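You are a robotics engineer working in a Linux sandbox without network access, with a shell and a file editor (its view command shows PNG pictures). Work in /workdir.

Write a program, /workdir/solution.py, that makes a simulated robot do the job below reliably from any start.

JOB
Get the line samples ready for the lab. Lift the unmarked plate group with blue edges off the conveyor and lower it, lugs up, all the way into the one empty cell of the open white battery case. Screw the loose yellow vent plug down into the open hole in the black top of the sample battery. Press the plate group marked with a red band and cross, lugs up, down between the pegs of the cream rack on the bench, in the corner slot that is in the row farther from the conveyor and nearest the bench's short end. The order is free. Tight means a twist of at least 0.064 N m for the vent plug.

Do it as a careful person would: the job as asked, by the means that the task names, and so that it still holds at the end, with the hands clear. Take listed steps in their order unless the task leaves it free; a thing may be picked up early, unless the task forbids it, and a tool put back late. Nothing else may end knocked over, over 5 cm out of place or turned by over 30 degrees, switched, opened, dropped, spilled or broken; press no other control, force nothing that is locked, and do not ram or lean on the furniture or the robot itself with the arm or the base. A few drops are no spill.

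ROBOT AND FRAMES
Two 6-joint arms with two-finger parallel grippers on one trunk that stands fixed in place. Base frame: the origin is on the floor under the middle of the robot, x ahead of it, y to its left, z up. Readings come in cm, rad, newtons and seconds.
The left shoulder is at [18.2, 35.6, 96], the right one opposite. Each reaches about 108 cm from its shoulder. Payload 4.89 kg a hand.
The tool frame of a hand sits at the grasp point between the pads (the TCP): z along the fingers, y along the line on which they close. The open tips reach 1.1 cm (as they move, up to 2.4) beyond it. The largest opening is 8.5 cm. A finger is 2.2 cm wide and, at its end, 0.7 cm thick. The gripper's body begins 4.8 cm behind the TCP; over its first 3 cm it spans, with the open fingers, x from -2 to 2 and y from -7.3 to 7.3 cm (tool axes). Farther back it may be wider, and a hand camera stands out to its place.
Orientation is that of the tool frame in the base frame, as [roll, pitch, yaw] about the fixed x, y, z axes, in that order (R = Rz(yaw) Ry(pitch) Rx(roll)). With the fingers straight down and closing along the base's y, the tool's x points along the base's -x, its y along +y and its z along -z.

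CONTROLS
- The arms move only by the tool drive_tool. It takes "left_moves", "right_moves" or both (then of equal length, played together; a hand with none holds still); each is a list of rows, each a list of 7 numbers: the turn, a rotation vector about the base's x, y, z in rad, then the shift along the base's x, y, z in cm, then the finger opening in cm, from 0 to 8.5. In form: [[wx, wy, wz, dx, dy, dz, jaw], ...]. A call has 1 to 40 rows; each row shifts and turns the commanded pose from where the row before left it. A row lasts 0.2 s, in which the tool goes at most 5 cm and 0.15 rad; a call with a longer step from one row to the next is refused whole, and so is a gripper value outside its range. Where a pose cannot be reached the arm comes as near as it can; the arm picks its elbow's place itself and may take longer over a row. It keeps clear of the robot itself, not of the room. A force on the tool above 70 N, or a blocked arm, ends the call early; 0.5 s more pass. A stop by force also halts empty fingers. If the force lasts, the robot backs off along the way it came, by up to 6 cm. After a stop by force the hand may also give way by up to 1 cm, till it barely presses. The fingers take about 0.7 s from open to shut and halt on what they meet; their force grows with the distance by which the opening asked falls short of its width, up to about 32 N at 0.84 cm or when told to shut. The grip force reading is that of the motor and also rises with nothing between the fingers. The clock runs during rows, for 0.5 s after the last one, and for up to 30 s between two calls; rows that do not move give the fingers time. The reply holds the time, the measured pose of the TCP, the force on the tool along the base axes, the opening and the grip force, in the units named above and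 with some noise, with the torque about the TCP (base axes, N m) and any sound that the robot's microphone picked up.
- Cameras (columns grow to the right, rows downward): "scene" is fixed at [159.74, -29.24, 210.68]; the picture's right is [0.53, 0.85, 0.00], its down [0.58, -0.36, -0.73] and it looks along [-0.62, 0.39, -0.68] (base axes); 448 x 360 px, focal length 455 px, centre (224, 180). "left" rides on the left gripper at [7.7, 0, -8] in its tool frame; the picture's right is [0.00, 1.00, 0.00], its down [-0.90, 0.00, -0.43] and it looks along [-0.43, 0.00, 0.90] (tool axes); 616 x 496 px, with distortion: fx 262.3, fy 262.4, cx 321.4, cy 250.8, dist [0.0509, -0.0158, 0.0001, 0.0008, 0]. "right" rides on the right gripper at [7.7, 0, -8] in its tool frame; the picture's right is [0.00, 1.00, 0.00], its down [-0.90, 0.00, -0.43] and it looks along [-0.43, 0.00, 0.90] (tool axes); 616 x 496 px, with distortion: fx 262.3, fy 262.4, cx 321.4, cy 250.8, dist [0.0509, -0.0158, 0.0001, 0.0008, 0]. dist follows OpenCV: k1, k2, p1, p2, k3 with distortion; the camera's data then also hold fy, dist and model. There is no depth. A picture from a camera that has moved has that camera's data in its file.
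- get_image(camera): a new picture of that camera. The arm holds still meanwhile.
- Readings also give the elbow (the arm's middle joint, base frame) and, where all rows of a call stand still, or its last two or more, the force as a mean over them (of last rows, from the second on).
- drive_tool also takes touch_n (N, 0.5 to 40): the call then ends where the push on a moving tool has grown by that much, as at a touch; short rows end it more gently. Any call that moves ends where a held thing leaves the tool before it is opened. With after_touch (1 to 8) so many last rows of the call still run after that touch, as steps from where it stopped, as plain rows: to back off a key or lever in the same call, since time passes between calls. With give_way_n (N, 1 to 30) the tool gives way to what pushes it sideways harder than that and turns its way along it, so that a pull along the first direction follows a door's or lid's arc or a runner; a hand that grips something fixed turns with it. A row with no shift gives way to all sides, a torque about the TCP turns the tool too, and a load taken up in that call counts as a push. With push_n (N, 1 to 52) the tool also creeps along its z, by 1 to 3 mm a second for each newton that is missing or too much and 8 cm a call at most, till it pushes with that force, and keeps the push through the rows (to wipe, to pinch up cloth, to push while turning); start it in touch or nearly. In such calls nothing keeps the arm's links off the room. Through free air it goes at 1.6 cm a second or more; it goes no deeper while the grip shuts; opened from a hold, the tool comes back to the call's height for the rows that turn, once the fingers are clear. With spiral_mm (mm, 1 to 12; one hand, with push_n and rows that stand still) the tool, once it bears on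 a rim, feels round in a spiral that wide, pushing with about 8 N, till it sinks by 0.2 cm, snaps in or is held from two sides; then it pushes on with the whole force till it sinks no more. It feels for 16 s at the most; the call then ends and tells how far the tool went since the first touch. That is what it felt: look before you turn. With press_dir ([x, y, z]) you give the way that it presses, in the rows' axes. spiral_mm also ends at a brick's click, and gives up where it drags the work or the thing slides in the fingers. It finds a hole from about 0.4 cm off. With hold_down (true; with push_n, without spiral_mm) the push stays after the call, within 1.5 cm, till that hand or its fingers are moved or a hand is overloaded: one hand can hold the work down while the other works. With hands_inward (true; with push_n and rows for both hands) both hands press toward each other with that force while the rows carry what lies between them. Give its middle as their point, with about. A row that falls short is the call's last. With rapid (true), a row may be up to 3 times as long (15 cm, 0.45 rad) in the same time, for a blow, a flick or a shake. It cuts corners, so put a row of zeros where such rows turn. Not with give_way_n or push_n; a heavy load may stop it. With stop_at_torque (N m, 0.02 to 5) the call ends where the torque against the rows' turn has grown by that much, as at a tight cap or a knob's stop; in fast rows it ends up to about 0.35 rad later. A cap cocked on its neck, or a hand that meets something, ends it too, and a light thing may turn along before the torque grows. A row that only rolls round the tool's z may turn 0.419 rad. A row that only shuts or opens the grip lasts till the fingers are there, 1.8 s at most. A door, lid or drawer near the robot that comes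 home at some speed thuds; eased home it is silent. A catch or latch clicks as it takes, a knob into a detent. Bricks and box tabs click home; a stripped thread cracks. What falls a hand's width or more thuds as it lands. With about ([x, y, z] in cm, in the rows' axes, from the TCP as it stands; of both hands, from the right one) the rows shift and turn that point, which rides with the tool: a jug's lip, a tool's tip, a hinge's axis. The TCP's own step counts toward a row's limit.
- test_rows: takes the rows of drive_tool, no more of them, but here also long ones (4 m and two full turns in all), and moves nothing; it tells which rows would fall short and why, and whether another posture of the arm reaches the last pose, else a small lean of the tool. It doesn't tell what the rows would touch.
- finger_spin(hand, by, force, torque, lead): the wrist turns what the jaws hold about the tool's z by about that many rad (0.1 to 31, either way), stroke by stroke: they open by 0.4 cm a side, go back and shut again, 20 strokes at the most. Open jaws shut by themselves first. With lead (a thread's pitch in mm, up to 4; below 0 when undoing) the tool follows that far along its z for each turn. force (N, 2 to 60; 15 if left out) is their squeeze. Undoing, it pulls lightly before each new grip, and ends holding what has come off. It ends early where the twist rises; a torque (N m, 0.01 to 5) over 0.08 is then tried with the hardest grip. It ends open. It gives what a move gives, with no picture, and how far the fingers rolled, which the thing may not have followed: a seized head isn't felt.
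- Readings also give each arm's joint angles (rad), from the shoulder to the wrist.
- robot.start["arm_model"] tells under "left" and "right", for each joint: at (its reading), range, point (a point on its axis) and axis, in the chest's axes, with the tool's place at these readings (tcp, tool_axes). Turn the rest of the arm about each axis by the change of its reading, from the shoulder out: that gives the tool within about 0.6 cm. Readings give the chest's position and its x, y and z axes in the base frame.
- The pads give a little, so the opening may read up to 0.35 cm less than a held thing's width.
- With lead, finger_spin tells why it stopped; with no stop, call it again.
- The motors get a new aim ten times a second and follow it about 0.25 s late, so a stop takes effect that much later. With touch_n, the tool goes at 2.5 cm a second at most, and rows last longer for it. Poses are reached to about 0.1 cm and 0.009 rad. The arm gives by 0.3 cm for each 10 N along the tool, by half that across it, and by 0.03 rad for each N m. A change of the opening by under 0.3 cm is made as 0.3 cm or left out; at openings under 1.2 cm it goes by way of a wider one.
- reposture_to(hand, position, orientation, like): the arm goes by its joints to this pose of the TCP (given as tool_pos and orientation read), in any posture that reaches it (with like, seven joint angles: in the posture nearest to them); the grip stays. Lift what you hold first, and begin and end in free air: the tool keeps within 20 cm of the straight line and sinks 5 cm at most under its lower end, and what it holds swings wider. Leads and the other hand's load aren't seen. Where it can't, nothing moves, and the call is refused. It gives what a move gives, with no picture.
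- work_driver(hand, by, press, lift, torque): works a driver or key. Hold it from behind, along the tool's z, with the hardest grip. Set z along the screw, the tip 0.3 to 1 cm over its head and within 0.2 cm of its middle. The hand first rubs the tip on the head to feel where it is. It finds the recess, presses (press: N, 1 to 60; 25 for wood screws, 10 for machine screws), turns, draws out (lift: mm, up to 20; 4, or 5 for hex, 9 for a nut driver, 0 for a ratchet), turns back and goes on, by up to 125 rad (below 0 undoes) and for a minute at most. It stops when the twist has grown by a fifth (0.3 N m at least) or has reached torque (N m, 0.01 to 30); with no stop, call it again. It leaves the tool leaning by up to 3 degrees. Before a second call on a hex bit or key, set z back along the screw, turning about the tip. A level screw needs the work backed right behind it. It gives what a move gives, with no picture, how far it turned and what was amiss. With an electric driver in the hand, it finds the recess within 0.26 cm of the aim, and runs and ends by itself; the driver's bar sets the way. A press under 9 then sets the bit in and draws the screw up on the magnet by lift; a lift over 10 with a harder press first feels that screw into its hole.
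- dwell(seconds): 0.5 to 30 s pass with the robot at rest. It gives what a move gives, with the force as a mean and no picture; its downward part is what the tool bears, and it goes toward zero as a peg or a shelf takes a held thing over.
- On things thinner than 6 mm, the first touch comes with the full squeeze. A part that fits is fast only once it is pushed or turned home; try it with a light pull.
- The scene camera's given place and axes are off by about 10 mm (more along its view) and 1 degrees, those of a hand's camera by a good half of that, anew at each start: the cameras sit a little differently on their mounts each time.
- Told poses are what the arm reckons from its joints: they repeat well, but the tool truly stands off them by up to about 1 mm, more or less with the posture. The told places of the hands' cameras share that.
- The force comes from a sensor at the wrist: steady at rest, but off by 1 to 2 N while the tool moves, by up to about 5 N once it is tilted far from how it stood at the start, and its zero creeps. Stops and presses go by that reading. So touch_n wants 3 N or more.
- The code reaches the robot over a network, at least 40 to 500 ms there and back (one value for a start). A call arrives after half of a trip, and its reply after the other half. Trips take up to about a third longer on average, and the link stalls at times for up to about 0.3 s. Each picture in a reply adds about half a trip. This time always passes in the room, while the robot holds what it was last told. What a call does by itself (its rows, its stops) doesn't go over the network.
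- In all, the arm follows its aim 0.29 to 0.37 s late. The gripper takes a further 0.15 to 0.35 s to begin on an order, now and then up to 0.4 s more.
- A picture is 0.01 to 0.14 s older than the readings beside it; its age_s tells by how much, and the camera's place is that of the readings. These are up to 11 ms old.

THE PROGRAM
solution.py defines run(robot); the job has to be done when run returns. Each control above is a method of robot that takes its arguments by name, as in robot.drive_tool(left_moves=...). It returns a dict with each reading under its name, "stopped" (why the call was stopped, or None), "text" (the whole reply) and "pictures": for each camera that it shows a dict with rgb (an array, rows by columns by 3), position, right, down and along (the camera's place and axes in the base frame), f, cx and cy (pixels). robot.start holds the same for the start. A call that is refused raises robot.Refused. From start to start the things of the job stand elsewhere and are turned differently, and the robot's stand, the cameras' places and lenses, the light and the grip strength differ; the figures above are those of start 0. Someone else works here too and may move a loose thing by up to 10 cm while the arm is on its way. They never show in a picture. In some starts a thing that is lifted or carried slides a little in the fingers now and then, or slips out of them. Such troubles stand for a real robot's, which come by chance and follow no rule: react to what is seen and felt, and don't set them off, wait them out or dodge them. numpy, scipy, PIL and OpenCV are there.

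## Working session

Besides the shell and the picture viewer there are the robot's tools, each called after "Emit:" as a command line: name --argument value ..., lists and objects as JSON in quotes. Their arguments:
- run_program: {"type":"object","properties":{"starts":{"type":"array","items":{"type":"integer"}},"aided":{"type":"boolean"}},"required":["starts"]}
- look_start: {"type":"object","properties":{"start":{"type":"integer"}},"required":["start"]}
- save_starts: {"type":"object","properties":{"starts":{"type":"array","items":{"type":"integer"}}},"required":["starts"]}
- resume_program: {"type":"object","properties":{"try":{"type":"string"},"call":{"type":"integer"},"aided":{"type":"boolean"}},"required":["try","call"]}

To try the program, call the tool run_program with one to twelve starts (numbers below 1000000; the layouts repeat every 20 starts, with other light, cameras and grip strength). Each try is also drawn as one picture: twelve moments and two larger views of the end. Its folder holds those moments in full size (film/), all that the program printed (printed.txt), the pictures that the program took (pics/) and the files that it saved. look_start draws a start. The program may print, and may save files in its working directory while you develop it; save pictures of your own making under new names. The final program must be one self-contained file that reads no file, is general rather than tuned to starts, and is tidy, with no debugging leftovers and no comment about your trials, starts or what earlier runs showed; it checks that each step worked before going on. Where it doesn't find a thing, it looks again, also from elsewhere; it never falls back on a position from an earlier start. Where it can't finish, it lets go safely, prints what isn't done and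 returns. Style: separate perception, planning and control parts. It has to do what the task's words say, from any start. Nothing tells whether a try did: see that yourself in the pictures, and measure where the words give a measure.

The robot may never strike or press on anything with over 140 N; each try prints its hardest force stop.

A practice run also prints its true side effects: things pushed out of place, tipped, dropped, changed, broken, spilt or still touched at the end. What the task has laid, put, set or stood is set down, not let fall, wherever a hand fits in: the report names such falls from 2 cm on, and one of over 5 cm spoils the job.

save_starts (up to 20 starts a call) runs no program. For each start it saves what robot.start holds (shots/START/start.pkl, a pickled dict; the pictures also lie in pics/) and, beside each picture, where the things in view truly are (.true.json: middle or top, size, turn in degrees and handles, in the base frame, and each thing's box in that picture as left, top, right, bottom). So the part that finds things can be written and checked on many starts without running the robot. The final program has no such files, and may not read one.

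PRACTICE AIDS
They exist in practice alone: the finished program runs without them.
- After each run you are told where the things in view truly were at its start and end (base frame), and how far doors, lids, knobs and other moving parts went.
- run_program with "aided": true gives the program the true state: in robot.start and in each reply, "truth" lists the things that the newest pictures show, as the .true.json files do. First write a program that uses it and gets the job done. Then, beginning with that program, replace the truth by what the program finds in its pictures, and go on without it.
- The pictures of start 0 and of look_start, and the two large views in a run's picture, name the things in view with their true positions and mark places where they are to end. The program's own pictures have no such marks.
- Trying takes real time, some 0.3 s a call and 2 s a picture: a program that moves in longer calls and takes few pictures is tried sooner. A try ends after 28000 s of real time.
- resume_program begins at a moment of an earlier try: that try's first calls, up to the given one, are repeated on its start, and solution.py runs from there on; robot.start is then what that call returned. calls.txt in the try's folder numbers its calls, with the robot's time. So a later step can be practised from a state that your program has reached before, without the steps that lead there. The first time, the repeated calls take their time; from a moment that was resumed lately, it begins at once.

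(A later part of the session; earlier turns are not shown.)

```bash
cd /workdir; cat dev/s3_plan.py dev/s3b_grips.py
```

```text
# ======================================================================================================
# Planning: reach and clearance
# ======================================================================================================

ARM_BASE = np.array([6.0, -42.0, 96.0])      # of the right arm; the left arm is its mirror image
UPPER_ARM, FOREARM, WRIST_OFFSET, WRIST_LINK, TOOL_LENGTH = 42.5, 39.2, 13.4, 10.0, 24.2
JOINT_LOW = np.array([-2.967, -1.658, 0.035, -1.152, -2.967, -3.054])
JOINT_HIGH = np.array([2.967, 1.955, 2.862, 4.765, 2.967, 3.054])
CAMERA_PLACE = np.array([7.7, 0.0, -8.0])
VIA_HEIGHTS, VIA_DISTANCES = (115, 119, 123, 127, 132), (0, 4, 12, 28)


def tip_reach(gap):
    """How far the finger tips reach beyond the TCP at this opening."""
    return np.sqrt(5.75 ** 2 - (gap / 2 - 0.55) ** 2) - 3.3


def hand_spheres(gap, tips=True):
    """The hand as rows (x, y, z, radius) in the tool frame."""
    e, y = tip_reach(gap), gap / 2
    side = [(x, y + 0.7, e - 3.0, 0.7) for x in (-0.5, 0.5)] + [(x, y + 1.2, e - 4.3, 0.8) for x in (-1.2, 1.2)]
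    side += [(0, y + 2.1, e - 4.7, 1.3), (0, 4.2 + y / 2, -4.8, 1.0), (0, 5.9 + y / 8, -7.2, 1.1), (0, 2.5, -8.5, 2.3)]
    side += [(-4.4, 1.15, z, 1.35) for z in (-9.2, -11.0)] + [(2.2, 1.5, -9.5, 1.6)]
    if tips:
        side += [(x, y + out, e - back, out) for x in (-0.7, 0.7) for out, back in ((0.45, 0.45), (0.6, 1.6))]
    middle = [(0, 0, -7.0, 2.2), (0, 0, -12.5, 4.3), (0, 0, -16.0, 4.2), (0, 0, -20.0, 4.3), (0, 0, -24.2, 4.3),
              (0, 0, -28.0, 4.3), (8.3, 0, -9.5, 2.0), (5.5, 0, -11.3, 1.0)]
    return np.array(side + [(x, -y, z, r) for x, y, z, r in side] + middle)


@dataclass
class Posture:
    slack: np.ndarray       # how much farther the arm could stretch; below zero where it cannot take the pose
    roll: np.ndarray        # the last joint, in rad
    links: np.ndarray       # the arm as spheres, one set for each pose


def posture(hand, points, axes):
    """Solves the arm, elbow up, for many tool poses at once."""
    mirror = np.array([1.0, -1.0 if hand == 'left' else 1.0, 1.0])
    axes = axes * mirror[:, None] * mirror
    wrist = points * mirror - ARM_BASE - TOOL_LENGTH * axes[:, :, 2]
    pan = np.arctan2(wrist[:, 1], wrist[:, 0]) - np.arcsin(
        WRIST_OFFSET / np.maximum(np.hypot(wrist[:, 0], wrist[:, 1]), WRIST_OFFSET))
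    plane = Rotation.from_rotvec(pan[:, None] * UP).as_matrix()
    out, side = plane[:, :, 0], plane[:, :, 1]
    q = plane.transpose(0, 2, 1) @ axes
    swing = np.arctan2(-q[:, 0, 2], -q[:, 2, 2])
    r = (wrist * out).sum(1) - WRIST_LINK * np.cos(swing)
    z = wrist[:, 2] + WRIST_LINK * np.sin(swing)
    span = np.hypot(r, z)
    bend = np.arccos(np.clip((span ** 2 - UPPER_ARM ** 2 - FOREARM ** 2) / (2 * UPPER_ARM * FOREARM), -1, 1))
    lift = np.arctan2(r, z) - np.arctan2(FOREARM * np.sin(bend), UPPER_ARM + FOREARM * np.cos(bend))
    roll = np.arctan2(q[:, 1, 0], q[:, 1, 1])
    joints = np.stack([pan, lift, np.maximum(bend, 0.1), lift + bend - swing, np.arccos(q[:, 1, 2]), roll], 1)
    usable = ((joints > JOINT_LOW + 0.05) & (joints < JOINT_HIGH - 0.05)).all(1) & (np.abs(q[:, 1, 2]) < 0.95)
    elbow = UPPER_ARM * (np.sin(lift)[:, None] * out + np.cos(lift)[:, None] * UP)
    end = r[:, None] * out + z[:, None] * UP
    tubes = [(13.8 * side, elbow + 13.8 * side, 5.2, 10), (elbow + 2 * side, elbow + 15 * side, 5.7, 4),
             (elbow + 0.7 * side, end + 0.7 * side, 4.0, 12), (end - 3 * side, end + 13 * side, 4.2, 6),
             (1.38 * (end + WRIST_OFFSET * side) - 0.38 * wrist, wrist, 4.2, 6)]
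    links = []
    for a, b, radius, count in tubes:
        centres = (a[:, None] + np.linspace(0, 1, count)[:, None] * (b - a)[:, None] + ARM_BASE) * mirror
        links.append(np.concatenate([centres, np.full((len(a), count, 1), radius)], 2))
    return Posture(np.where(usable, UPPER_ARM + FOREARM - span, -99.0), roll, np.concatenate(links, 1))


def stacked(poses):
    angles = [[pose.heading, 180 - pose.tilt] for pose in poses]
    return np.array([pose.point for pose in poses]), Rotation.from_euler('ZY', angles, degrees=True).as_matrix()


def body(hand, poses, spheres):
    """Slack of the arm, and the spheres of arm and hand, at each of the poses."""
    points, axes = stacked(poses)
    arm = posture(hand, points, axes)
    placed = np.repeat(spheres[None], len(poses), 0)
    placed[:, :, :3] = points[:, None] + spheres[:, :3] @ axes.transpose(0, 2, 1)
    return arm, np.concatenate([arm.links, placed], 1)


def gaps(hand, poses, spheres, obstacles):
    """The arm's posture at each of the poses, and its clearance there from each of the obstacles."""
    arm, parts = body(hand, poses, spheres)
    rows = parts.reshape(-1, 4)
    each = [(obstacle.distance(rows[:, :3]) - rows[:, 3]).reshape(len(poses), -1).min(1) for obstacle in obstacles]
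    return arm, np.array(each + [np.full(len(poses), 99.0)])


def room(hand, poses, spheres, obstacles):
    arm, each = gaps(hand, poses, spheres, obstacles)
    return arm, each.min(0)


def assess(hand, poses, spheres, obstacles):
    """The least slack of the arm and the least clearance from the obstacles along a path."""
    arm, clearance = room(hand, poses, spheres, obstacles)
    return arm.slack.min() if np.all(np.abs(np.diff(arm.roll)) < 2.0) else -99.0, clearance.min()


def between(start, goal, step=2.0, angle=6.0):
    """Poses along a straight move, without its start."""
    count = int(max(1, np.ceil(np.linalg.norm(goal.point - start.point) / step),
                    np.ceil(np.hypot(goal.heading - start.heading, goal.tilt - start.tilt) / angle)))
    return [Pose(start.point + t * (goal.point - start.point), start.heading + t * (goal.heading - start.heading),
                 start.tilt + t * (goal.tilt - start.tilt)) for t in np.arange(1, count + 1) / count]


def along(waypoints, step=2.0, angle=6.0):
    return [pose for a, b in zip(waypoints, waypoints[1:]) for pose in between(a, b, step, angle)]


def arm_base(hand):
    return ARM_BASE * [1, -1 if hand == 'left' else 1, 1]


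def unwound(hand, pose):
    """The same pose, with its heading counted so that the wrist need not turn through its stop."""
    out = pose.point - arm_base(hand)
    ahead = bearing(out) + (1 if hand == 'left' else -1) * np.degrees(np.arctan2(WRIST_OFFSET, np.hypot(*out[:2])))
    return replace(pose, heading=ahead + wrap(pose.heading - ahead))


@dataclass
class Spheres:
    """An obstacle made of rows (x, y, z, radius)."""
    rows: np.ndarray

    def distance(self, points):
        return (cdist(points, self.rows[:, :3]) - self.rows[:, 3]).min(1)


def route(hand, start, goal, spheres, obstacles, keep_low=False, margin=2.5):
    """The shortest free way to the goal, through higher and nearer places. Kept low, it goes round things if it can."""
    ends = stacked([start, goal])[0]
    at_ends = gaps(hand, [start, goal], spheres, obstacles)[1] - 0.2
    if at_ends[:, 1].min() < -1.2:
        raise Trouble(f'something stands where the {hand} hand has to go')

    def free(poses):
        arm, each = gaps(hand, poses, spheres, obstacles)
        needed = (at_ends[:, None] + 0.2 * (cdist(stacked(poses)[0], ends) - 10).clip(0)).min(2).clip(None, margin)
        return (arm.slack > 0.1) & (each >= needed).all(0), arm.roll

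    @cache
    def passable(a, b):
        good, roll = free(between(nodes[a], nodes[b]))
        return good.all() and np.all(np.abs(np.diff(roll)) < 2.0)

    points = [at_height(end - inward * direction(bearing(end - arm_base(hand))), max(height, end[2]))
              for end, height, inward in itertools.product(ends, VIA_HEIGHTS, VIA_DISTANCES)]
    if keep_low:
        points += [at_height(end + away * direction(heading), ends[:, 2].max())
                   for end, away, heading in itertools.product(ends, (9, 18), range(0, 360, 45))]
    vias = [replace(way, point=point) for point in points for way in (start, goal)]
    nodes = [start, goal, *itertools.compress(vias, free(vias)[0])]
    states = [[*node.point * [1, 1, 3 if keep_low else 1], 0.1 * node.heading, 0.1 * node.tilt] for node in nodes]
    costs = cdist(states, states) + 3.0
    while True:
        before, path = dijkstra(costs, indices=0, return_predecessors=True)[1], [1]
        while path[0] > 0:
            path.insert(0, before[path[0]])
        if path[0] < 0:
            raise Trouble(f'no free way for the {hand} hand')
        blocked = next((leg for leg in zip(path, path[1:]) if not passable(*leg)), None)
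        if blocked is None:
            return [nodes[k] for k in path[1:]]
        costs[blocked] = np.inf


def viewpoint(hand, target, heading, tilt, distance, spheres, obstacles, screens):
    """A pose near the one asked for from which the hand's camera sees the target beyond the fingers."""
    ray = np.array([-sind(13), 0.0, cosd(13)])
    screens = [screen for screen in screens if screen.distance(target) > 1.5]
    options = itertools.product(range(-10, 65, 5), (0, 15, -15, 30, -30, 50, -50, 75, -75), (0, 4, 8, 14, 22))
    for lean, swing, back in sorted(options, key=lambda o: abs(o[0]) + 0.7 * abs(o[1]) + 2 * o[2]):
        pose = Pose(target, heading + swing, tilt + lean)
        sight = target - np.linspace(4, distance + back, 12)[:, None] * (pose.axes @ ray)
        if all(screen.distance(sight).min() > 1.2 for screen in screens):
            pose = unwound(hand, replace(pose, point=sight[-1] - pose.axes @ CAMERA_PLACE))
            slack, clearance = assess(hand, [pose], spheres, obstacles)
            if slack > 2 and clearance > 3.5:
                return pose
    raise Trouble(f'the {hand} hand finds no place to look from')


# ======================================================================================================
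# Planning: grips
# ======================================================================================================

WIDE, NARROW, PLUG_OPEN, LUG_OPEN = 7.0, 4.8, 3.7, 3.0    # finger openings round a group, the plug and a lug
LUG_DEPTH = 1.1
DRAG_WAY = 5.5                               # so far a group can be drawn toward the edge of the belt and still stand
GROUP_SPHERES = np.array([(x, 0, z, 2.6) for x in (-4.3, -1.4, 1.4, 4.3) for z in (1.2, 3.5, 6, 8.5, 11, 13.2)])


@dataclass
class Grip:
    """The tool's pose in a thing's own frame, the width that the fingers close on, and their opening before."""
    local: Pose
    width: float
    opening: float
    merit: float = 0.0

    @property
    def hold(self):
        return Hold.of(np.zeros(3), np.eye(3), self.local.point, self.local.axes)

    @property
    def flipped(self):
        """The same grip with the hand rolled by half a turn."""
        return replace(self, local=Pose(self.local.point, self.local.heading + 180, -self.local.tilt))

    def pose(self, hand, thing):
        return unwound(hand, Pose.of(thing.point(*self.local.point), thing.axes @ self.local.axes, 0.0))

    def suits(self, thing):
        """The fingers close level, so they only get round what leans little across them."""
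        return abs((thing.axes @ self.local.axes)[2, 1]) < 0.13 * (self.opening - self.width)

    def assess(self, hand, thing, rise, obstacles):
        """Slack and clearance on the way down to the thing."""
        if not self.suits(thing):
            return -99.0, -99.0
        poses = [self.pose(hand, thing).shifted(z * UP) for z in range(0, rise + 1, 2)]
        return assess(hand, poses, hand_spheres(self.opening), obstacles)


@dataclass
class Move:
    """A thing is gripped and brought to a target: through the air, or with the hand on `path` and without a lift."""
    thing: Box
    grip: Grip
    target: Box = None
    path: list = None


def face_grip(tilt, ahead, depth, opening=WIDE):
    """A grip on the faces of a group. The TCP is `ahead` of its middle and `depth` below the top of its plates."""
    merit = 2 * depth - 2 * (tilt < 0) - 15 * (opening < WIDE)
    return Grip(Pose(np.array([ahead, 0, GROUP[2] - depth]), 0, tilt), GROUP[1], opening, merit)


def lug_pose(lug_top, heading, tilt, depth, gap=LUG_WIDTH):
    """The pose at which the lowest corners of the finger tips are `depth` below the top of a lug."""
    tips = Pose(lug_top + (1.1 * sind(tilt) - depth) * UP + sind(tilt) * direction(heading), heading, tilt)
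    return tips.drawn_back(tip_reach(gap))


def lug_grip(side, heading, tilt, flipped):
    grip = Grip(lug_pose(np.array([side * LUG_X, 0, WITH_LUGS[2]]), heading, tilt, 1.2), LUG_WIDTH, LUG_OPEN)
    return grip.flipped if flipped else grip


def plug_pose(foot, heading, tilt):
    """The pose at which the finger tips end just above the foot of a vent plug."""
    reach = tip_reach(2 * PLUG_RADIUS)
    height, short = reach * cosd(tilt) + 1.1 * sind(tilt) + 0.2, max(0, reach * sind(tilt) - 0.6)
    return Pose(foot + height * UP - short * direction(heading), heading, tilt)


def plug_grip(tilt):
    return Grip(plug_pose(np.zeros(3), 0, tilt), 2 * PLUG_RADIUS, PLUG_OPEN + 1)


def turning_grip(tilt, height):
    """A grip across a plug that has fallen over. The finger tips end just beyond its axis, `height` above its foot."""
    return Grip(Pose(height * UP, 0, tilt).drawn_back(tip_reach(2 * PLUG_RADIUS) - 0.5), 2 * PLUG_RADIUS, PLUG_OPEN + 1)


# These grips keep the palm and the knuckles off the lugs. Those for the belt leave the far lug free for the other hand.
BENCH_GRIPS = [face_grip(side * tilt, side * ahead, depth, opening) for opening in (WIDE, NARROW) for side in (1, -1)
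               for tilt, ahead, depth in ((20, 0.3, 2.3), (15, 0.0, 2.3), (8, 0.0, 2.3), (20, -0.3, 1.3),
                                          (15, -0.2, 1.3), (35, -0.3, 0.5), (10, 0.0, 0.5))]
BELT_GRIPS = [face_grip(50 + k, -1.1 - 0.05 * k, 0.6 - 0.03 * k) for k in range(6)]
FALLEN_GROUP_GRIPS = BENCH_GRIPS + [BELT_GRIPS[0], BELT_GRIPS[0].flipped]
FALLEN_PLUG_GRIPS = [plug_grip(0), turning_grip(135, 0.25)] + [turning_grip(tilt, 0.8) for tilt in (60, 75, 90, 180)]
FALLEN_PLUG_GRIPS += [grip.flipped for grip in FALLEN_PLUG_GRIPS]


def both_ways(box):
    return [box, box.facing(box.heading + 180)]


def best_of(options):
    """From pairs of a merit and a plan, the best plan or None."""
    return max(options, key=lambda option: option[0], default=(0, None))[1]


def plan_transfer(hand, grips, things, targets, obstacles):
    """A move whose grip can both lift the thing, given in its equal attitudes, and lower it to one of the targets."""
    def usable(grip, boxes, rise):
        rated = [(box, *grip.assess(hand, box, rise, obstacles)) for box in boxes]
        return [(box, slack, clearance) for box, slack, clearance in rated if slack > 0.5 and clearance > 0.3]

    options = []
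    for grip in grips:
        sources = usable(grip, things, 8)
        ends = usable(grip, targets, 10) if sources else []
        for (thing, *at_source), (target, *at_target) in itertools.product(sources, ends):
            slack, clearance = np.minimum(at_source, at_target)
            swing = abs(grip.pose(hand, thing).heading - grip.pose(hand, target).heading)
            merit = grip.merit + 10 * min(clearance, 1.2) + 2 * min(slack, 3) - 0.02 * swing
            options.append((merit, Move(thing, grip, target)))
    return best_of(options)


def beside_rack(slot, rack):
    """The place just off the rack from which a group comes into a corner slot sideways."""
    return replace(slot, foot=slot.point(0, 7 * np.sign((slot.foot - rack.foot) @ slot.axes[:, 1])))


def plan_belt_grip(hand, group, conveyor, obstacles):
    """A grip for the group, or None. The closing fingers may turn it back in line with the prongs."""
    skew = np.clip(wrap(conveyor.heading - group.heading, 180), -10, 10)
    for way, share, grip in itertools.product(both_ways(group), (0, 0.5, 1), BELT_GRIPS):
        source = way.facing(way.heading + share * skew)
        slack, clearance = grip.assess(hand, source, 0, obstacles)
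        if slack > 0.4 and clearance > 0.8:
            return Move(source, grip)
    return None


def plan_drag(hand, group, conveyor, obstacles):
    """For a group beyond reach: a grip at its near end that draws it nearer along the prongs, or None."""
    outward = direction(conveyor.heading)
    way, options = DRAG_WAY + (group.foot - conveyor.foot) @ outward, []
    for tilt, short, skew in itertools.product(range(40, 59, 2), (5.5, 5.9, 6.3), (0, -4, 4)):
        local = Pose(np.array([-short, 0, GROUP[2] - 0.9]), conveyor.heading + skew - group.heading, tilt)
        grip = Grip(local, GROUP[1], WIDE)
        first = grip.pose(hand, group)
        path = [Pose(first.point + 0.8 * UP * (0 < d < way) - d * outward, first.heading, first.tilt - 2 * d)
                for d in np.linspace(0, way, 9)]
        slack, clearance = assess(hand, path, hand_spheres(WIDE), obstacles)
        if way > 1 and slack > 0 and clearance > 0.3 and grip.suits(group):
            merit = min(slack, 0.6) + min(slack, clearance - 0.5, 0.6) - 0.3 * short - 0.04 * abs(skew)
            options.append((merit, Move(group, grip, group.shifted(-way * outward), path[1:])))
    return best_of(options)


def stood_up(group, share):
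    """The group turned about the lower edge of its foot, by a share of the way to upright."""
    roll = np.arctan2(group.axes[2, 1], group.axes[2, 2])
    edge = -np.sign(roll) * GROUP[1] / 2 * SIDE
    axes = group.axes @ Rotation.from_rotvec(-share * roll * END).as_matrix()
    return Box.of(group.point(*edge) - axes @ edge, axes, group.size)


def plan_by_lug(hand, boxes, sides, tilts, obstacles):
    """A move that leads a group through the boxes by one lug, or None. The lug may turn between the fingers."""
    least = min(boxes[0].clearance(obstacles), 0.3) - 0.2
    if min(box.clearance(obstacles) for box in boxes) < least:
        return None
    options = []
    for side, heading, tilt, flipped, lag in itertools.product(sides, (90, -90), tilts, (False, True), (0, 0.5, 1)):
        grips = [lug_grip(side, heading, tilt * (1 - lag * share), flipped) for share in np.linspace(0, 1, len(boxes))]
        path = [grip.pose(hand, box) for grip, box in zip(grips, boxes)]
        poses = [path[0].shifted(4 * UP), *path, path[-1].shifted(4 * UP)]
        slack, clearance = assess(hand, poses, hand_spheres(LUG_OPEN), obstacles)
        if slack > 0.5 and clearance > 0.3 and grips[0].suits(boxes[0]):
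            merit = 10 * min(clearance, 0.8) + min(slack, 3) - 4 * lag - 0.05 * tilt
            options.append((merit, Move(boxes[0], grips[0], boxes[-1], path[1:])))
    return best_of(options)


def plan_stand_up(hand, group, obstacles):
    """For a group that lies on a face. If there is no room beyond its foot, it is drawn along as it rises."""
    lugward = direction(bearing(group.axes[:, 2]))
    for way in (0, 3, 6):
        boxes = [stood_up(group, share).shifted(way * min(1, 2 * share) * lugward) for share in np.linspace(0, 1, 10)]
        if move := plan_by_lug(hand, boxes, (1, -1), (45, 60, 75), obstacles):
            return move
    return None


def plan_pull(hand, group, open_place, obstacles):
    """For a group that stands too near a wall for the fingers: draws it along its length toward an open place."""
    ahead = (open_place - group.foot) @ group.axes[:, 0]
    side = np.sign(ahead)
    for way in np.arange(3, abs(ahead) + 3, 3):
        boxes = [group.shifted(side * d * direction(group.heading) + 0.3 * UP * (0 < d < way))
                 for d in np.arange(0, way + 1, 1.5)]
        if plan_transfer(hand, BENCH_GRIPS, both_ways(boxes[-1]), both_ways(boxes[-1]), obstacles):
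            return plan_by_lug(hand, boxes, [side], (0, 15, 30), obstacles)
    return None


def plan_push_along(hand, group, line, way, obstacles):
    """A move in which the shut fingers come down behind a lying group and push it along the line, or None."""
    plates = replace(group, size=GROUP)
    behind = plates.middle - (np.abs(line @ plates.axes) @ GROUP / 2) * line
    edge = Box(at_height(behind, BENCH_Z + 2.5), bearing(line), GROUP)
    for tilt, heading, gap in itertools.product((0, 15, 30, 45), range(0, 360, 90), (3.0, 2.5, 2.0)):
        grip = Grip(Pose(-gap * END, heading, tilt).drawn_back(tip_reach(0)), 0, 0)
        first = grip.pose(hand, edge)
        path = between(first, first.shifted((way + gap - 1) * line))
        if min(*assess(hand, between(first.shifted(7 * UP), first), hand_spheres(0), obstacles + [plates]),
               *assess(hand, path + [path[-1].shifted(5 * UP)], hand_spheres(0), obstacles)) > 0.3:
            return Move(edge, grip, group.shifted(way * line), path)
    return None


def plan_push(hand, group, obstacles, good):
    """For a group that lies in a corner: the shortest push that brings it to a `good` place, or None."""
    least = min(group.clearance(obstacles), 0.3) - 0.2
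    lines = [side * direction(bearing(axis)) for axis in group.axes.T[::2] if abs(axis[2]) < 0.2 for side in (1, -1)]
    for way, line in itertools.product((4, 8, 12, 16), lines):
        if min(group.shifted(d * line).clearance(obstacles) for d in range(0, way + 1, 2)) > least:
            move = plan_push_along(hand, group, line, way, obstacles)
            if move and good(move.target):
                return move
    return None


def plan_plug_shift(hand, plug, places, obstacles):
    """A plug on its top is laid on its side, and one on its side is put down so nearly upright that it tips onto its
    foot. Where there is no room for that, it is only taken to a more open place."""
    attitudes = [plug.facing(plug.heading + swing) for swing in range(0, 360, 15)]
    for lean in (90, 180) if plug.tilt > 135 else (42, 90) if plug.tilt > 45 else (0,):
        middle = (PLUG_RADIUS * sind(lean) + PLUG_HEIGHT / 2 * abs(cosd(lean))) * UP
        targets = [Box.around(box.foot + middle, pitched(heading, lean), box.size)
                   for box in places for heading in range(0, 360, 30)]
        if move := plan_transfer(hand, FALLEN_PLUG_GRIPS, attitudes, targets, obstacles):
            return move
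    return None


def plan_lift(hand, grip, height):
    """The steepest way up; an arm at full stretch has to come nearer as it rises."""
    path, way = [], 0.0
    for rise in np.linspace(0, height, int(height / 2) + 2)[1:]:
        poses = [grip.shifted(rise * UP - (way + more) * direction(grip.heading)) for more in np.arange(0, 12, 0.25)]
        steps = np.argmax(room(hand, poses, hand_spheres(WIDE), [])[0].slack > min(0.2 + 0.1 * rise, 1.0))
        path.append(poses[steps])
        way += 0.25 * steps
    return path


def plan_lug_grip(hand, group, seat_z, hover, obstacles):
    """Heading and tilt for the second hand, which takes the group by the lug that is farther from the first."""
    lug = group.point(LUG_X, 0, WITH_LUGS[2])
    for tilt, side in itertools.product(range(0, 45, 5), (90, -90)):
        grip = unwound(hand, lug_pose(lug, group.heading + side, tilt, 1.0))
        poses = [grip.shifted(3 * UP).drawn_back(3), grip.shifted(hover * UP), grip]
        seated = grip.shifted((seat_z - group.foot[2]) * UP)
        slack, clearance = assess(hand, poses, hand_spheres(LUG_OPEN), obstacles)
        if min(slack, assess(hand, [seated], hand_spheres(LUG_OPEN), [])[0]) > 1.0 and clearance > 0.3:
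            return grip.heading, tilt
    raise Trouble('the second hand cannot reach the lug')


def battery_parts(battery, open_vent=None):
    """The battery as obstacles: its box, its plugs and its terminals."""
    parts = [Box(battery.foot, battery.heading, BATTERY - 0.3 * UP)]
    parts += [Box(battery.point(x, VENT_Y, BATTERY[2]), 0, LOOSE_PLUG.size, PLUG_RADIUS)
              for x in CELL_X if x != open_vent]
    return parts + [Box(battery.point(x, -4.3, BATTERY[2]), 0, (2.4, 2.4, 2.3), 1.2) for x in (-11.5, 11.5)]


@dataclass
class PlugPlan:
    pick: Move
    first: float            # each stroke turns the hand from this heading ...
    last: float             # ... clockwise to this one

    @property
    def tilt(self):
        return self.pick.grip.local.tilt


def plan_plug(hand, plug, hole, obstacles):
    """The least tilt that lets the hand both pick the upright plug up and turn it in its hole, or None."""
    options = []
    for tilt in range(0, 50, 5) if plug.tilt < 15 else []:
        headings = bearing(hole - arm_base(hand)) + np.arange(-75, 76, 5)
        arm, clearance = room(hand, [plug_pose(hole + z * UP, h, tilt) for z in (0, 2.5) for h in headings],
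                              hand_spheres(PLUG_OPEN), obstacles)
        free = ((arm.slack > 0.5) & (clearance > 0.1)).reshape(2, -1).all(0)
        spells = itertools.groupby(zip(headings, free), lambda pair: pair[1])
        stroke = max(([h for h, _ in spell] for ok, spell in spells if ok), key=len, default=[0])
        headings = bearing(plug.foot - arm_base(hand)) + np.arange(-150, 151, 10)
        rises = np.arange(1, max(hole[2] - plug.foot[2], 0) + 6, 3)
        arm, clearance = room(hand, [plug_pose(plug.foot + z * UP, h, tilt) for z in rises for h in headings],
                              hand_spheres(PLUG_OPEN + 1), obstacles)
        clearance = np.where(arm.slack > 0.5, clearance, -9).reshape(-1, len(headings)).min(0)
        best = (np.minimum(clearance, 3) - 0.005 * np.abs(headings - stroke[-1])).argmax()
        middle, half = np.mean(stroke), min(35, np.ptp(stroke) / 2)
        if half >= 10 and clearance[best] > 0.4:
            merit = min(half, 25) + 10 * min(clearance[best], 1.2) - 0.3 * tilt
            pick = Move(plug.facing(headings[best]), plug_grip(tilt))
            options.append((merit, PlugPlan(pick, middle + half, middle - half)))
    return best_of(options)


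def furniture(rack, conveyor):
    """The bench, the conveyor with its prongs and machine, and the post between the two."""
    boxes = [Box(np.array([110.0, 0.0, 0.0]), 0, (160, 240, BENCH_Z - 0.5))]
    if conveyor:
        boxes += [Box(conveyor.point(0, 0, -10), conveyor.heading, (28, 300, 11.5)),
                  Box(conveyor.point(3, 54), conveyor.heading, (24, 60, 35)),
                  Box(conveyor.point(-25, 40, -10), conveyor.heading, (20, 40, 19))]
    if conveyor and rack:
        boxes.append(Box(rack.foot + turn(conveyor.heading) @ [25, 5, 0], conveyor.heading, (8, 8, 120)))
    return boxes
```

```bash
cd /workdir; cat dev/s1_geom.py dev/s2c_things.py
```

```text
"""Gets the line samples ready for the lab.

The program has four parts: the sizes of the things and of the robot, perception, planning and control.
The job at the end of the file puts them together. Lengths are in cm, angles in degrees, forces in N.
"""
import itertools
from contextlib import contextmanager, suppress
from dataclasses import dataclass, field, replace
from functools import cache, cached_property

import cv2
import numpy as np
from scipy.ndimage import gaussian_filter, maximum_filter
from scipy.optimize import least_squares
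from scipy.sparse.csgraph import dijkstra
from scipy.spatial.distance import cdist
from scipy.spatial.transform import Rotation

# ======================================================================================================
# Sizes and small helpers
# ======================================================================================================

UP = np.array([0.0, 0.0, 1.0])
BENCH_Z, BELT_Z = 90.0, 92.0

GROUP = np.array([11.8, 3.8, 13.3])          # body of a plate group: length, thickness, height
LUG_X, LUG_WIDTH, LUG_HEIGHT = 4.35, 1.2, 1.8
CASE = np.array([27.7, 12.9, 16.0])
CASE_FLOOR, CELLS, PITCH = 0.4, 6, 4.54      # the vent holes have the pitch of the cells
BATTERY = np.array([28.4, 13.7, 17.4])
PLUG_RADIUS, PLUG_HEIGHT = 1.35, 1.6
RACK, RACK_PLATE = np.array([36.4, 31.2, 5.6]), 0.8
THREAD_LEAD = 0.4


class Trouble(Exception):
    """A step did not work out; the message says what was seen or felt."""


@contextmanager
def attempting(what):
    """Prints a trouble and goes on after the block."""
    try:
        yield
    except Trouble as trouble:
        print(f'Trying to {what}: {trouble}.')


def direction(heading):
    a = np.radians(heading)
    return np.array([np.cos(a), np.sin(a), 0.0])


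def bearing(vector):
    return float(np.degrees(np.arctan2(vector[1], vector[0])))


def wrap(angle, period=360.0):
    return (angle + period / 2) % period - period / 2


def turn(heading):
    return Rotation.from_euler('z', heading, degrees=True).as_matrix()


def pitched(heading, pitch):
    return Rotation.from_euler('ZY', [heading, pitch], degrees=True).as_matrix()


def at_height(point, z):
    return np.array([point[0], point[1], z], float)


def sind(angle):
    return np.sin(np.radians(angle))


def cosd(angle):
    return np.cos(np.radians(angle))


@dataclass
class Pose:
    """A tool pose whose fingers close level: they lean from straight down by `tilt` toward `heading`."""
    point: np.ndarray
    heading: float
    tilt: float

    @classmethod
    def of(cls, point, axes, near_heading):
        heading = near_heading + wrap(bearing(axes[:, 1]) - 90 - near_heading)
        return cls(point, heading, float(np.degrees(np.arctan2(axes[:, 2] @ direction(heading), -axes[2, 2]))))

    @property
    def axes(self):
        return pitched(self.heading, 180 - self.tilt)

    def shifted(self, shift):
        return replace(self, point=self.point + shift)

    def drawn_back(self, distance):
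        return self.shifted(-distance * self.axes[:, 2])

    def turned_about(self, centre, angle):
        return Pose(centre + turn(angle) @ (self.point - centre), self.heading + angle, self.tilt)


@dataclass
class Box:
    """A box: the middle of its foot, the heading of its first side, its size, its corners' radius and how it leans."""
    foot: np.ndarray
    heading: float
    size: np.ndarray
    rounding: float = 0.0
    lean: np.ndarray = field(default_factory=lambda: np.eye(3))

    @classmethod
    def of(cls, foot, axes, size):
        heading = bearing(axes[:, 1]) - 90
        return cls(foot, heading, size, lean=turn(-heading) @ axes)

    @classmethod
    def around(cls, middle, axes, size):
        return cls.of(middle - axes[:, 2] * size[2] / 2, axes, size)

    @property
    def axes(self):
        return turn(self.heading) @ self.lean

    @property
    def middle(self):
        return self.point(0, 0, self.size[2] / 2)

    @property
    def tilt(self):
        return float(np.degrees(np.arccos(np.clip(self.lean[2, 2], -1, 1))))

    def point(self, x, y=0.0, z=0.0):
        return self.foot + self.axes @ [x, y, z]

    def shifted(self, shift):
        return replace(self, foot=self.foot + shift)

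    def facing(self, heading):
        spin = turn(heading - self.heading)
        return replace(self, heading=heading, lean=spin.T @ self.lean @ spin)

    def distance(self, points):
        d = np.abs((points - self.foot) @ self.axes - [0, 0, self.size[2] / 2]) - np.asarray(self.size) / 2
        flat = d[..., :2] + self.rounding
        flat = np.linalg.norm(np.maximum(flat, 0), axis=-1) + np.minimum(flat.max(axis=-1), 0) - self.rounding
        return np.hypot(np.maximum(flat, 0), np.maximum(d[..., 2], 0)) + np.minimum(np.maximum(flat, d[..., 2]), 0)

    def clearance(self, obstacles):
        shares = np.array(list(itertools.product(np.linspace(-0.5, 0.5, 5), (-0.5, 0.5), np.linspace(0, 1, 5))))
        return min(obstacle.distance(self.foot + shares * self.size @ self.axes.T).min() for obstacle in obstacles)


# ======================================================================================================
# Perception: the things of the job
# ======================================================================================================

CELL_X = (np.arange(CELLS) - (CELLS - 1) / 2) * PITCH
VENT_Y = 2.27
SLOTS = [(x, y) for x in (-10.25, 10.25) for y in (-11.25, -3.75, 3.75, 11.25)]
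END, SIDE = np.eye(3)[:2]


def pegs_of(slot):
    """The pegs round a slot of the rack, as (x, y, length, width)."""
    x, y = slot
    at_faces = [(x + a, y + b, 1.4, 0.6) for a in (-3.5, 3.5) for b in (-2.45, 2.45)]
    return at_faces + [(x + a, y, 0.6, 2.2) for a in (-6.5, 6.5)]


def upright(first, second):
    return first[2] == second[2] == 0


def upper(first, second):
    return first[2] + second[2] > 0


def upper_without(face):
    return lambda first, second: upper(first, second) and not (first + second) @ face


def rim_edges(normal, offsets, half):
    """The tops of thin white walls: lines when seen from above, steps at their far side when seen at a slant."""
    out, up = cosd(30) * normal, sind(30) * UP
    walls = [(x * normal + CASE[2] * UP - half, x * normal + CASE[2] * UP + half) for x in offsets]
    return [edges('light', [(a, b, normal, out + up, out - up) for a, b in walls], line_width=0.9),
            edges('light', [(a + 0.14 * k * normal, b + 0.14 * k * normal, -k * normal - UP, UP, k * out + up)
                            for a, b in walls for k in (-1, 1)])]


PEGS = [peg for slot in SLOTS for peg in pegs_of(slot)]
SEPARATORS = mirrored([((5.85, 1.55, 0.5), (5.85, 1.55, 13), -END - SIDE, END, SIDE),
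                       ((5.85, 1.55, 0.5), (5.85, 1.55, 13), -END - SIDE, 0.7 * (END + SIDE), END),
                       ((5.5, 1.6, 0.5), (5.5, 1.6, 12), END - SIDE, END, -SIDE),
                       ((5.9, 0, 0.4), (5.9, 1.5, 0.4), UP, END, -UP),
                       ((5.8, 0, 13.6), (5.8, 1.5, 13.6), -UP, END, UP),
                       ((0, 1.5, 13.6), (3.4, 1.5, 13.6), -UP - SIDE, UP, SIDE),
                       ((0, 1.5, 13.6), (3.4, 1.5, 13.6), -UP - SIDE, SIDE, UP),
                       ((0, 1.8, 12.8), (5.2, 1.8, 12.8), UP - SIDE, SIDE, -SIDE)])
SEAMS = [((5.85 * x, y, 1), (5.85 * x, y, 12.8), SIDE, x * END, -x * END)
         for x in (-1, 1) for y in 0.68 * np.arange(-2, 3)]
PLATES = box_outline((-5.35, -1.9, 0), (5.35, 1.9, 12.3), lambda a, b: (a[1] or b[1]) and not upper(a, b))
CROSSES = mirrored([((-4, 1.85, 1.95), (4, 1.85, 10.05), UP, SIDE, -SIDE)])
BLUE_GROUP_MODEL = [edges('violet', SEPARATORS, 0.4), edges('violet', SEAMS, 1.0, 0.34)]
RED_GROUP_MODEL = [edges('violet', SEPARATORS, 0.8), edges('dark', PLATES, 0.8), edges('red', CROSSES, 1.0, 0.9),
                   edges('red', painted(rectangle(2.5, 3.5, GROUP[2])), 0.2)]
CASE_MODEL = rim_edges(END, np.r_[CELL_X - PITCH / 2, CELL_X[-1] + PITCH / 2] * 1.005, 6.1 * SIDE)
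CASE_MODEL += rim_edges(SIDE, (-6.3, 6.3), 13.5 * END)
RACK_MODEL = [edges('dark', [side for x, y, a, b in pegs_of(slot) for side in box_outline(
    (x - a / 2, y - b / 2, RACK_PLATE + 0.2), (x + a / 2, y + b / 2, RACK_PLATE + 3.6), upright)], 1.6)
    for slot in SLOTS]
PLUG_MODEL = [edges('yellow', cylinder_outline(0, 0, PLUG_RADIUS, PLUG_HEIGHT - 0.15))]
BATTERY_MODEL = [edges('dark', box_outline((-14.1, -6.8, 15.6), (14.1, 6.8, 17.3), upper_without(face)), 1.0)
                 for face in (END, SIDE)]
BATTERY_MODEL += [edges('yellow', [segment for x in CELL_X
                                   for segment in cylinder_outline(x, VENT_Y, PLUG_RADIUS, PLUG_HEIGHT, BATTERY[2])])]


def search_red_group(ground, level):
    band = [(0, 0, 2.3, 3.2, 1.0), (-3, 0, 2, 3, -0.5), (3, 0, 2, 3, -0.5)]
    body = [(-3, 0, 3, 3, 0.5), (3, 0, 3, 3, 0.5), (0, -3.2, 10, 1.5, -0.5), (0, 3.2, 10, 1.5, -0.5)]
    top = level + GROUP[2]
    clues = [(ground.evidence('red', top), band), (ground.evidence('violet', top), body)]
    return ground.search(clues, range(0, 180, 10))


def search_blue_group(ground, level):
    body = [(0, 0, 11.5, 3, 1.0), (0, -3.2, 11, 2, -0.4), (0, 3.2, 11, 2, -0.4),
            (-8, 0, 3, 3, -0.2), (8, 0, 3, 3, -0.2)]
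    top = level + GROUP[2]
    clues = [(ground.evidence('violet', top - 0.3), body), (ground.evidence('red', top), [(0, 0, 3, 3, -2.0)])]
    return ground.search(clues, range(0, 180, 10), count=4)


def search_case(ground, level):
    lines = [(x, 0, 0.5, 12.5, 0.1) for x in np.r_[CELL_X - PITCH / 2, CELL_X[-1] + PITCH / 2]]
    lines += [(0, y, 27, 0.5, 0.2) for y in (-6.3, 6.3)] + [(0, y, 27, 0.6, -0.2) for y in (-7.1, -5.5, 5.5, 7.1)]
    lines += [(x, 0, 0.6, 13, -0.15) for x in (-14.4, 14.4)]
    return ground.search([(ground.evidence('light lines', level + CASE[2]), lines)], range(0, 180, 3))


def search_rack(ground, level):
    pegs = [(x, y, a + 0.3, b + 0.3, 1 / len(PEGS)) for x, y, a, b in PEGS] + [(0, 0, *RACK[:2], -1.0)]
    return ground.search([(ground.evidence('dark spots', level + 1.5, level + 3), pegs)], range(0, 180, 3))


def search_plug(ground, level):
    disc = [(0, 0, 2, 2, 1.0)] + [(x, y, 1.5, 1.5, -0.25) for x, y in ((3, 0), (-3, 0), (0, 3), (0, -3))]
    return ground.search([(ground.evidence('yellow', level + PLUG_HEIGHT / 2), disc)], [0])


def search_battery(ground, level):
    row = [(x, VENT_Y, 2, 2, 0.2) for x in CELL_X]
    lid = [(0, -2.5, 19, 5, 0.4), (0, 5.2, 26, 2, 0.2), (-13, 0, 1.6, 5, 0.2), (13, 0, 1.6, 5, 0.2),
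           (0, 8.5, 26, 2, -0.2), (0, -8.5, 26, 2, -0.2), (-16, 0, 3, 12, -0.2), (16, 0, 3, 12, -0.2)]
    top = level + BATTERY[2]
    clues = [(ground.evidence('yellow', top + 1.0), row), (ground.evidence('black', top), lid)]
    return ground.search(clues, range(0, 360, 4))


@dataclass(frozen=True, eq=False)
class Kind:
    """What is known about a thing before it is seen."""
    name: str
    size: tuple
    level: float            # the height that it stands at unless it has been carried
    search: object
    model: list
    least_score: float
    least_part: float = 0.0
    turn_span: float = 6.0
    lean_span: float = 0.0

    @property
    def least_samples(self):
        """With fewer visible edge points than this, a picture says nothing about the thing."""
        return 6 * max(self.size) ** 0.7

    def fit(self, views, box, screens, span=1.3):
        lean, rise = (0, 0) if box.foot[2] == self.level else (self.lean_span, 1)
        spans = np.array([1.3, 1.3, rise, lean, lean, self.turn_span]) * span / 1.3
        return fit_edges(views, self.model, box.foot, box.axes, spans, screens)

    def convincing(self, fit, leniency=1.0):
        return fit.samples >= 20 and fit.score >= self.least_score and fit.weakest * leniency >= self.least_part

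    def refit(self, views, box, screens):
        """The thing's exact place if it still stands at about `box`, else None."""
        fit = self.fit(views, box, screens)
        return fit.box(self.size) if self.convincing(fit, 2.5) and np.linalg.norm(fit.point - box.foot) < 1.8 else None

    def best(self, rated_fits):
        found = [(rating * (fit.score + fit.weakest), fit) for rating, fit in rated_fits if self.convincing(fit)]
        return max(found, key=lambda pair: pair[0])[1].box(self.size) if found else None

    def find(self, views, screens):
        """The thing's place anywhere on its usual level, or None."""
        return self.best((strength, self.fit(views, Box(at_height(point, self.level), heading, self.size), screens))
                         for strength, point, heading in self.search(Ground(views), self.level))


WITH_LUGS = GROUP + LUG_HEIGHT * UP
RED_GROUP = Kind('red-marked plate group', WITH_LUGS, BENCH_Z, search_red_group, RED_GROUP_MODEL, 0.45, lean_span=7)
BLUE_GROUP = Kind('blue-edged plate group', WITH_LUGS, BELT_Z, search_blue_group, BLUE_GROUP_MODEL, 0.55, lean_span=7)
OPEN_CASE = Kind('open case', CASE, BENCH_Z, search_case, CASE_MODEL, 0.52)
PEG_RACK = Kind('rack', RACK, BENCH_Z, search_rack, RACK_MODEL, 0.36, 0.17)
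LOOSE_PLUG = Kind('loose vent plug', (2.7, 2.7, PLUG_HEIGHT), BENCH_Z, search_plug, PLUG_MODEL, 0.68, turn_span=0)
SAMPLE_BATTERY = Kind('sample battery', BATTERY + 2.3 * UP, BENCH_Z, search_battery, BATTERY_MODEL, 0.35, 0.2)


@dataclass
class Hold:
    """How a thing sits in a hand: its foot and axes in the tool frame."""
    point: np.ndarray
    axes: np.ndarray

    @classmethod
    def of(cls, point, axes, tcp, tool_axes):
        return cls((point - tcp) @ tool_axes, tool_axes.T @ axes)

    def seen_from(self, tcp, tool_axes):
        return tcp + tool_axes @ self.point, tool_axes @ self.axes

    def pose_for(self, hand, box):
        """The tool pose at which the thing stands upright as `box`."""
        axes = turn(box.heading) @ self.axes.T
        return unwound(hand, Pose.of(box.foot - axes @ self.point, axes, 0.0))


def cell_texture(views, case, x):
    """How strongly the top of a cell is striped by plates."""
    points = np.array([[case.point(x + a, y, 13.6) for a in np.arange(-1.5, 1.5, 0.1)]
                       for y in np.arange(-3, 3.1, 0.5)])
    stripes = []
    for view in views:
        sight = view.place - points
        at_rim = (points + sight * (CASE[2] - 13.6) / sight[..., 2:] - case.foot) @ turn(case.heading)
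        pixels = view.project(points)
        seen = view.sees(pixels) & (np.linalg.norm(sight, axis=-1) < 40)
        seen &= (np.abs(at_rim[..., :2] - [x, 0]) < [1.8, 5.8]).all(-1)
        light = sample(view.layer('light'), pixels)
        stripes += list(np.abs(light[:, :-6] + light[:, 6:] - 2 * light[:, 3:-3])[seen[:, :-6] & seen[:, 6:]])
    return np.mean(stripes) if len(stripes) > 30 else np.inf


def empty_cells(views, case):
    """The places along the case of the cells that show no plates."""
    texture = np.array([cell_texture(views, case, x) for x in CELL_X])
    if not np.isfinite(texture).all():
        raise Trouble('the pictures do not show all cells of the case')
    return list(CELL_X[texture < 0.32 * np.median(texture)])


def open_vents(views, battery):
    """The places along the battery of the vents that show dark, and from no side a yellow plug."""
    def most(layer, x):
        pixels = [view.project(battery.point(x, VENT_Y, BATTERY[2] + 1.2)) for view in views]
        return max(sample(view.layer(layer), pixel) * view.sees(pixel) for view, pixel in zip(views, pixels))

    return [x for x in CELL_X if most('black', x) > 0.4 > most('yellow', x)]


def rack_slot(rack, conveyor):
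    """The corner slot in the row farther from the conveyor, at the end of the bench where the robot stands."""
    x = max((-10.25, 10.25), key=lambda x: abs((rack.point(x) - conveyor.foot) @ direction(conveyor.heading)))
    y = min((-11.25, 11.25), key=lambda y: np.linalg.norm(rack.point(x, y)[:2]))
    return Box(rack.point(x, y, RACK_PLATE), rack.heading, WITH_LUGS)
```

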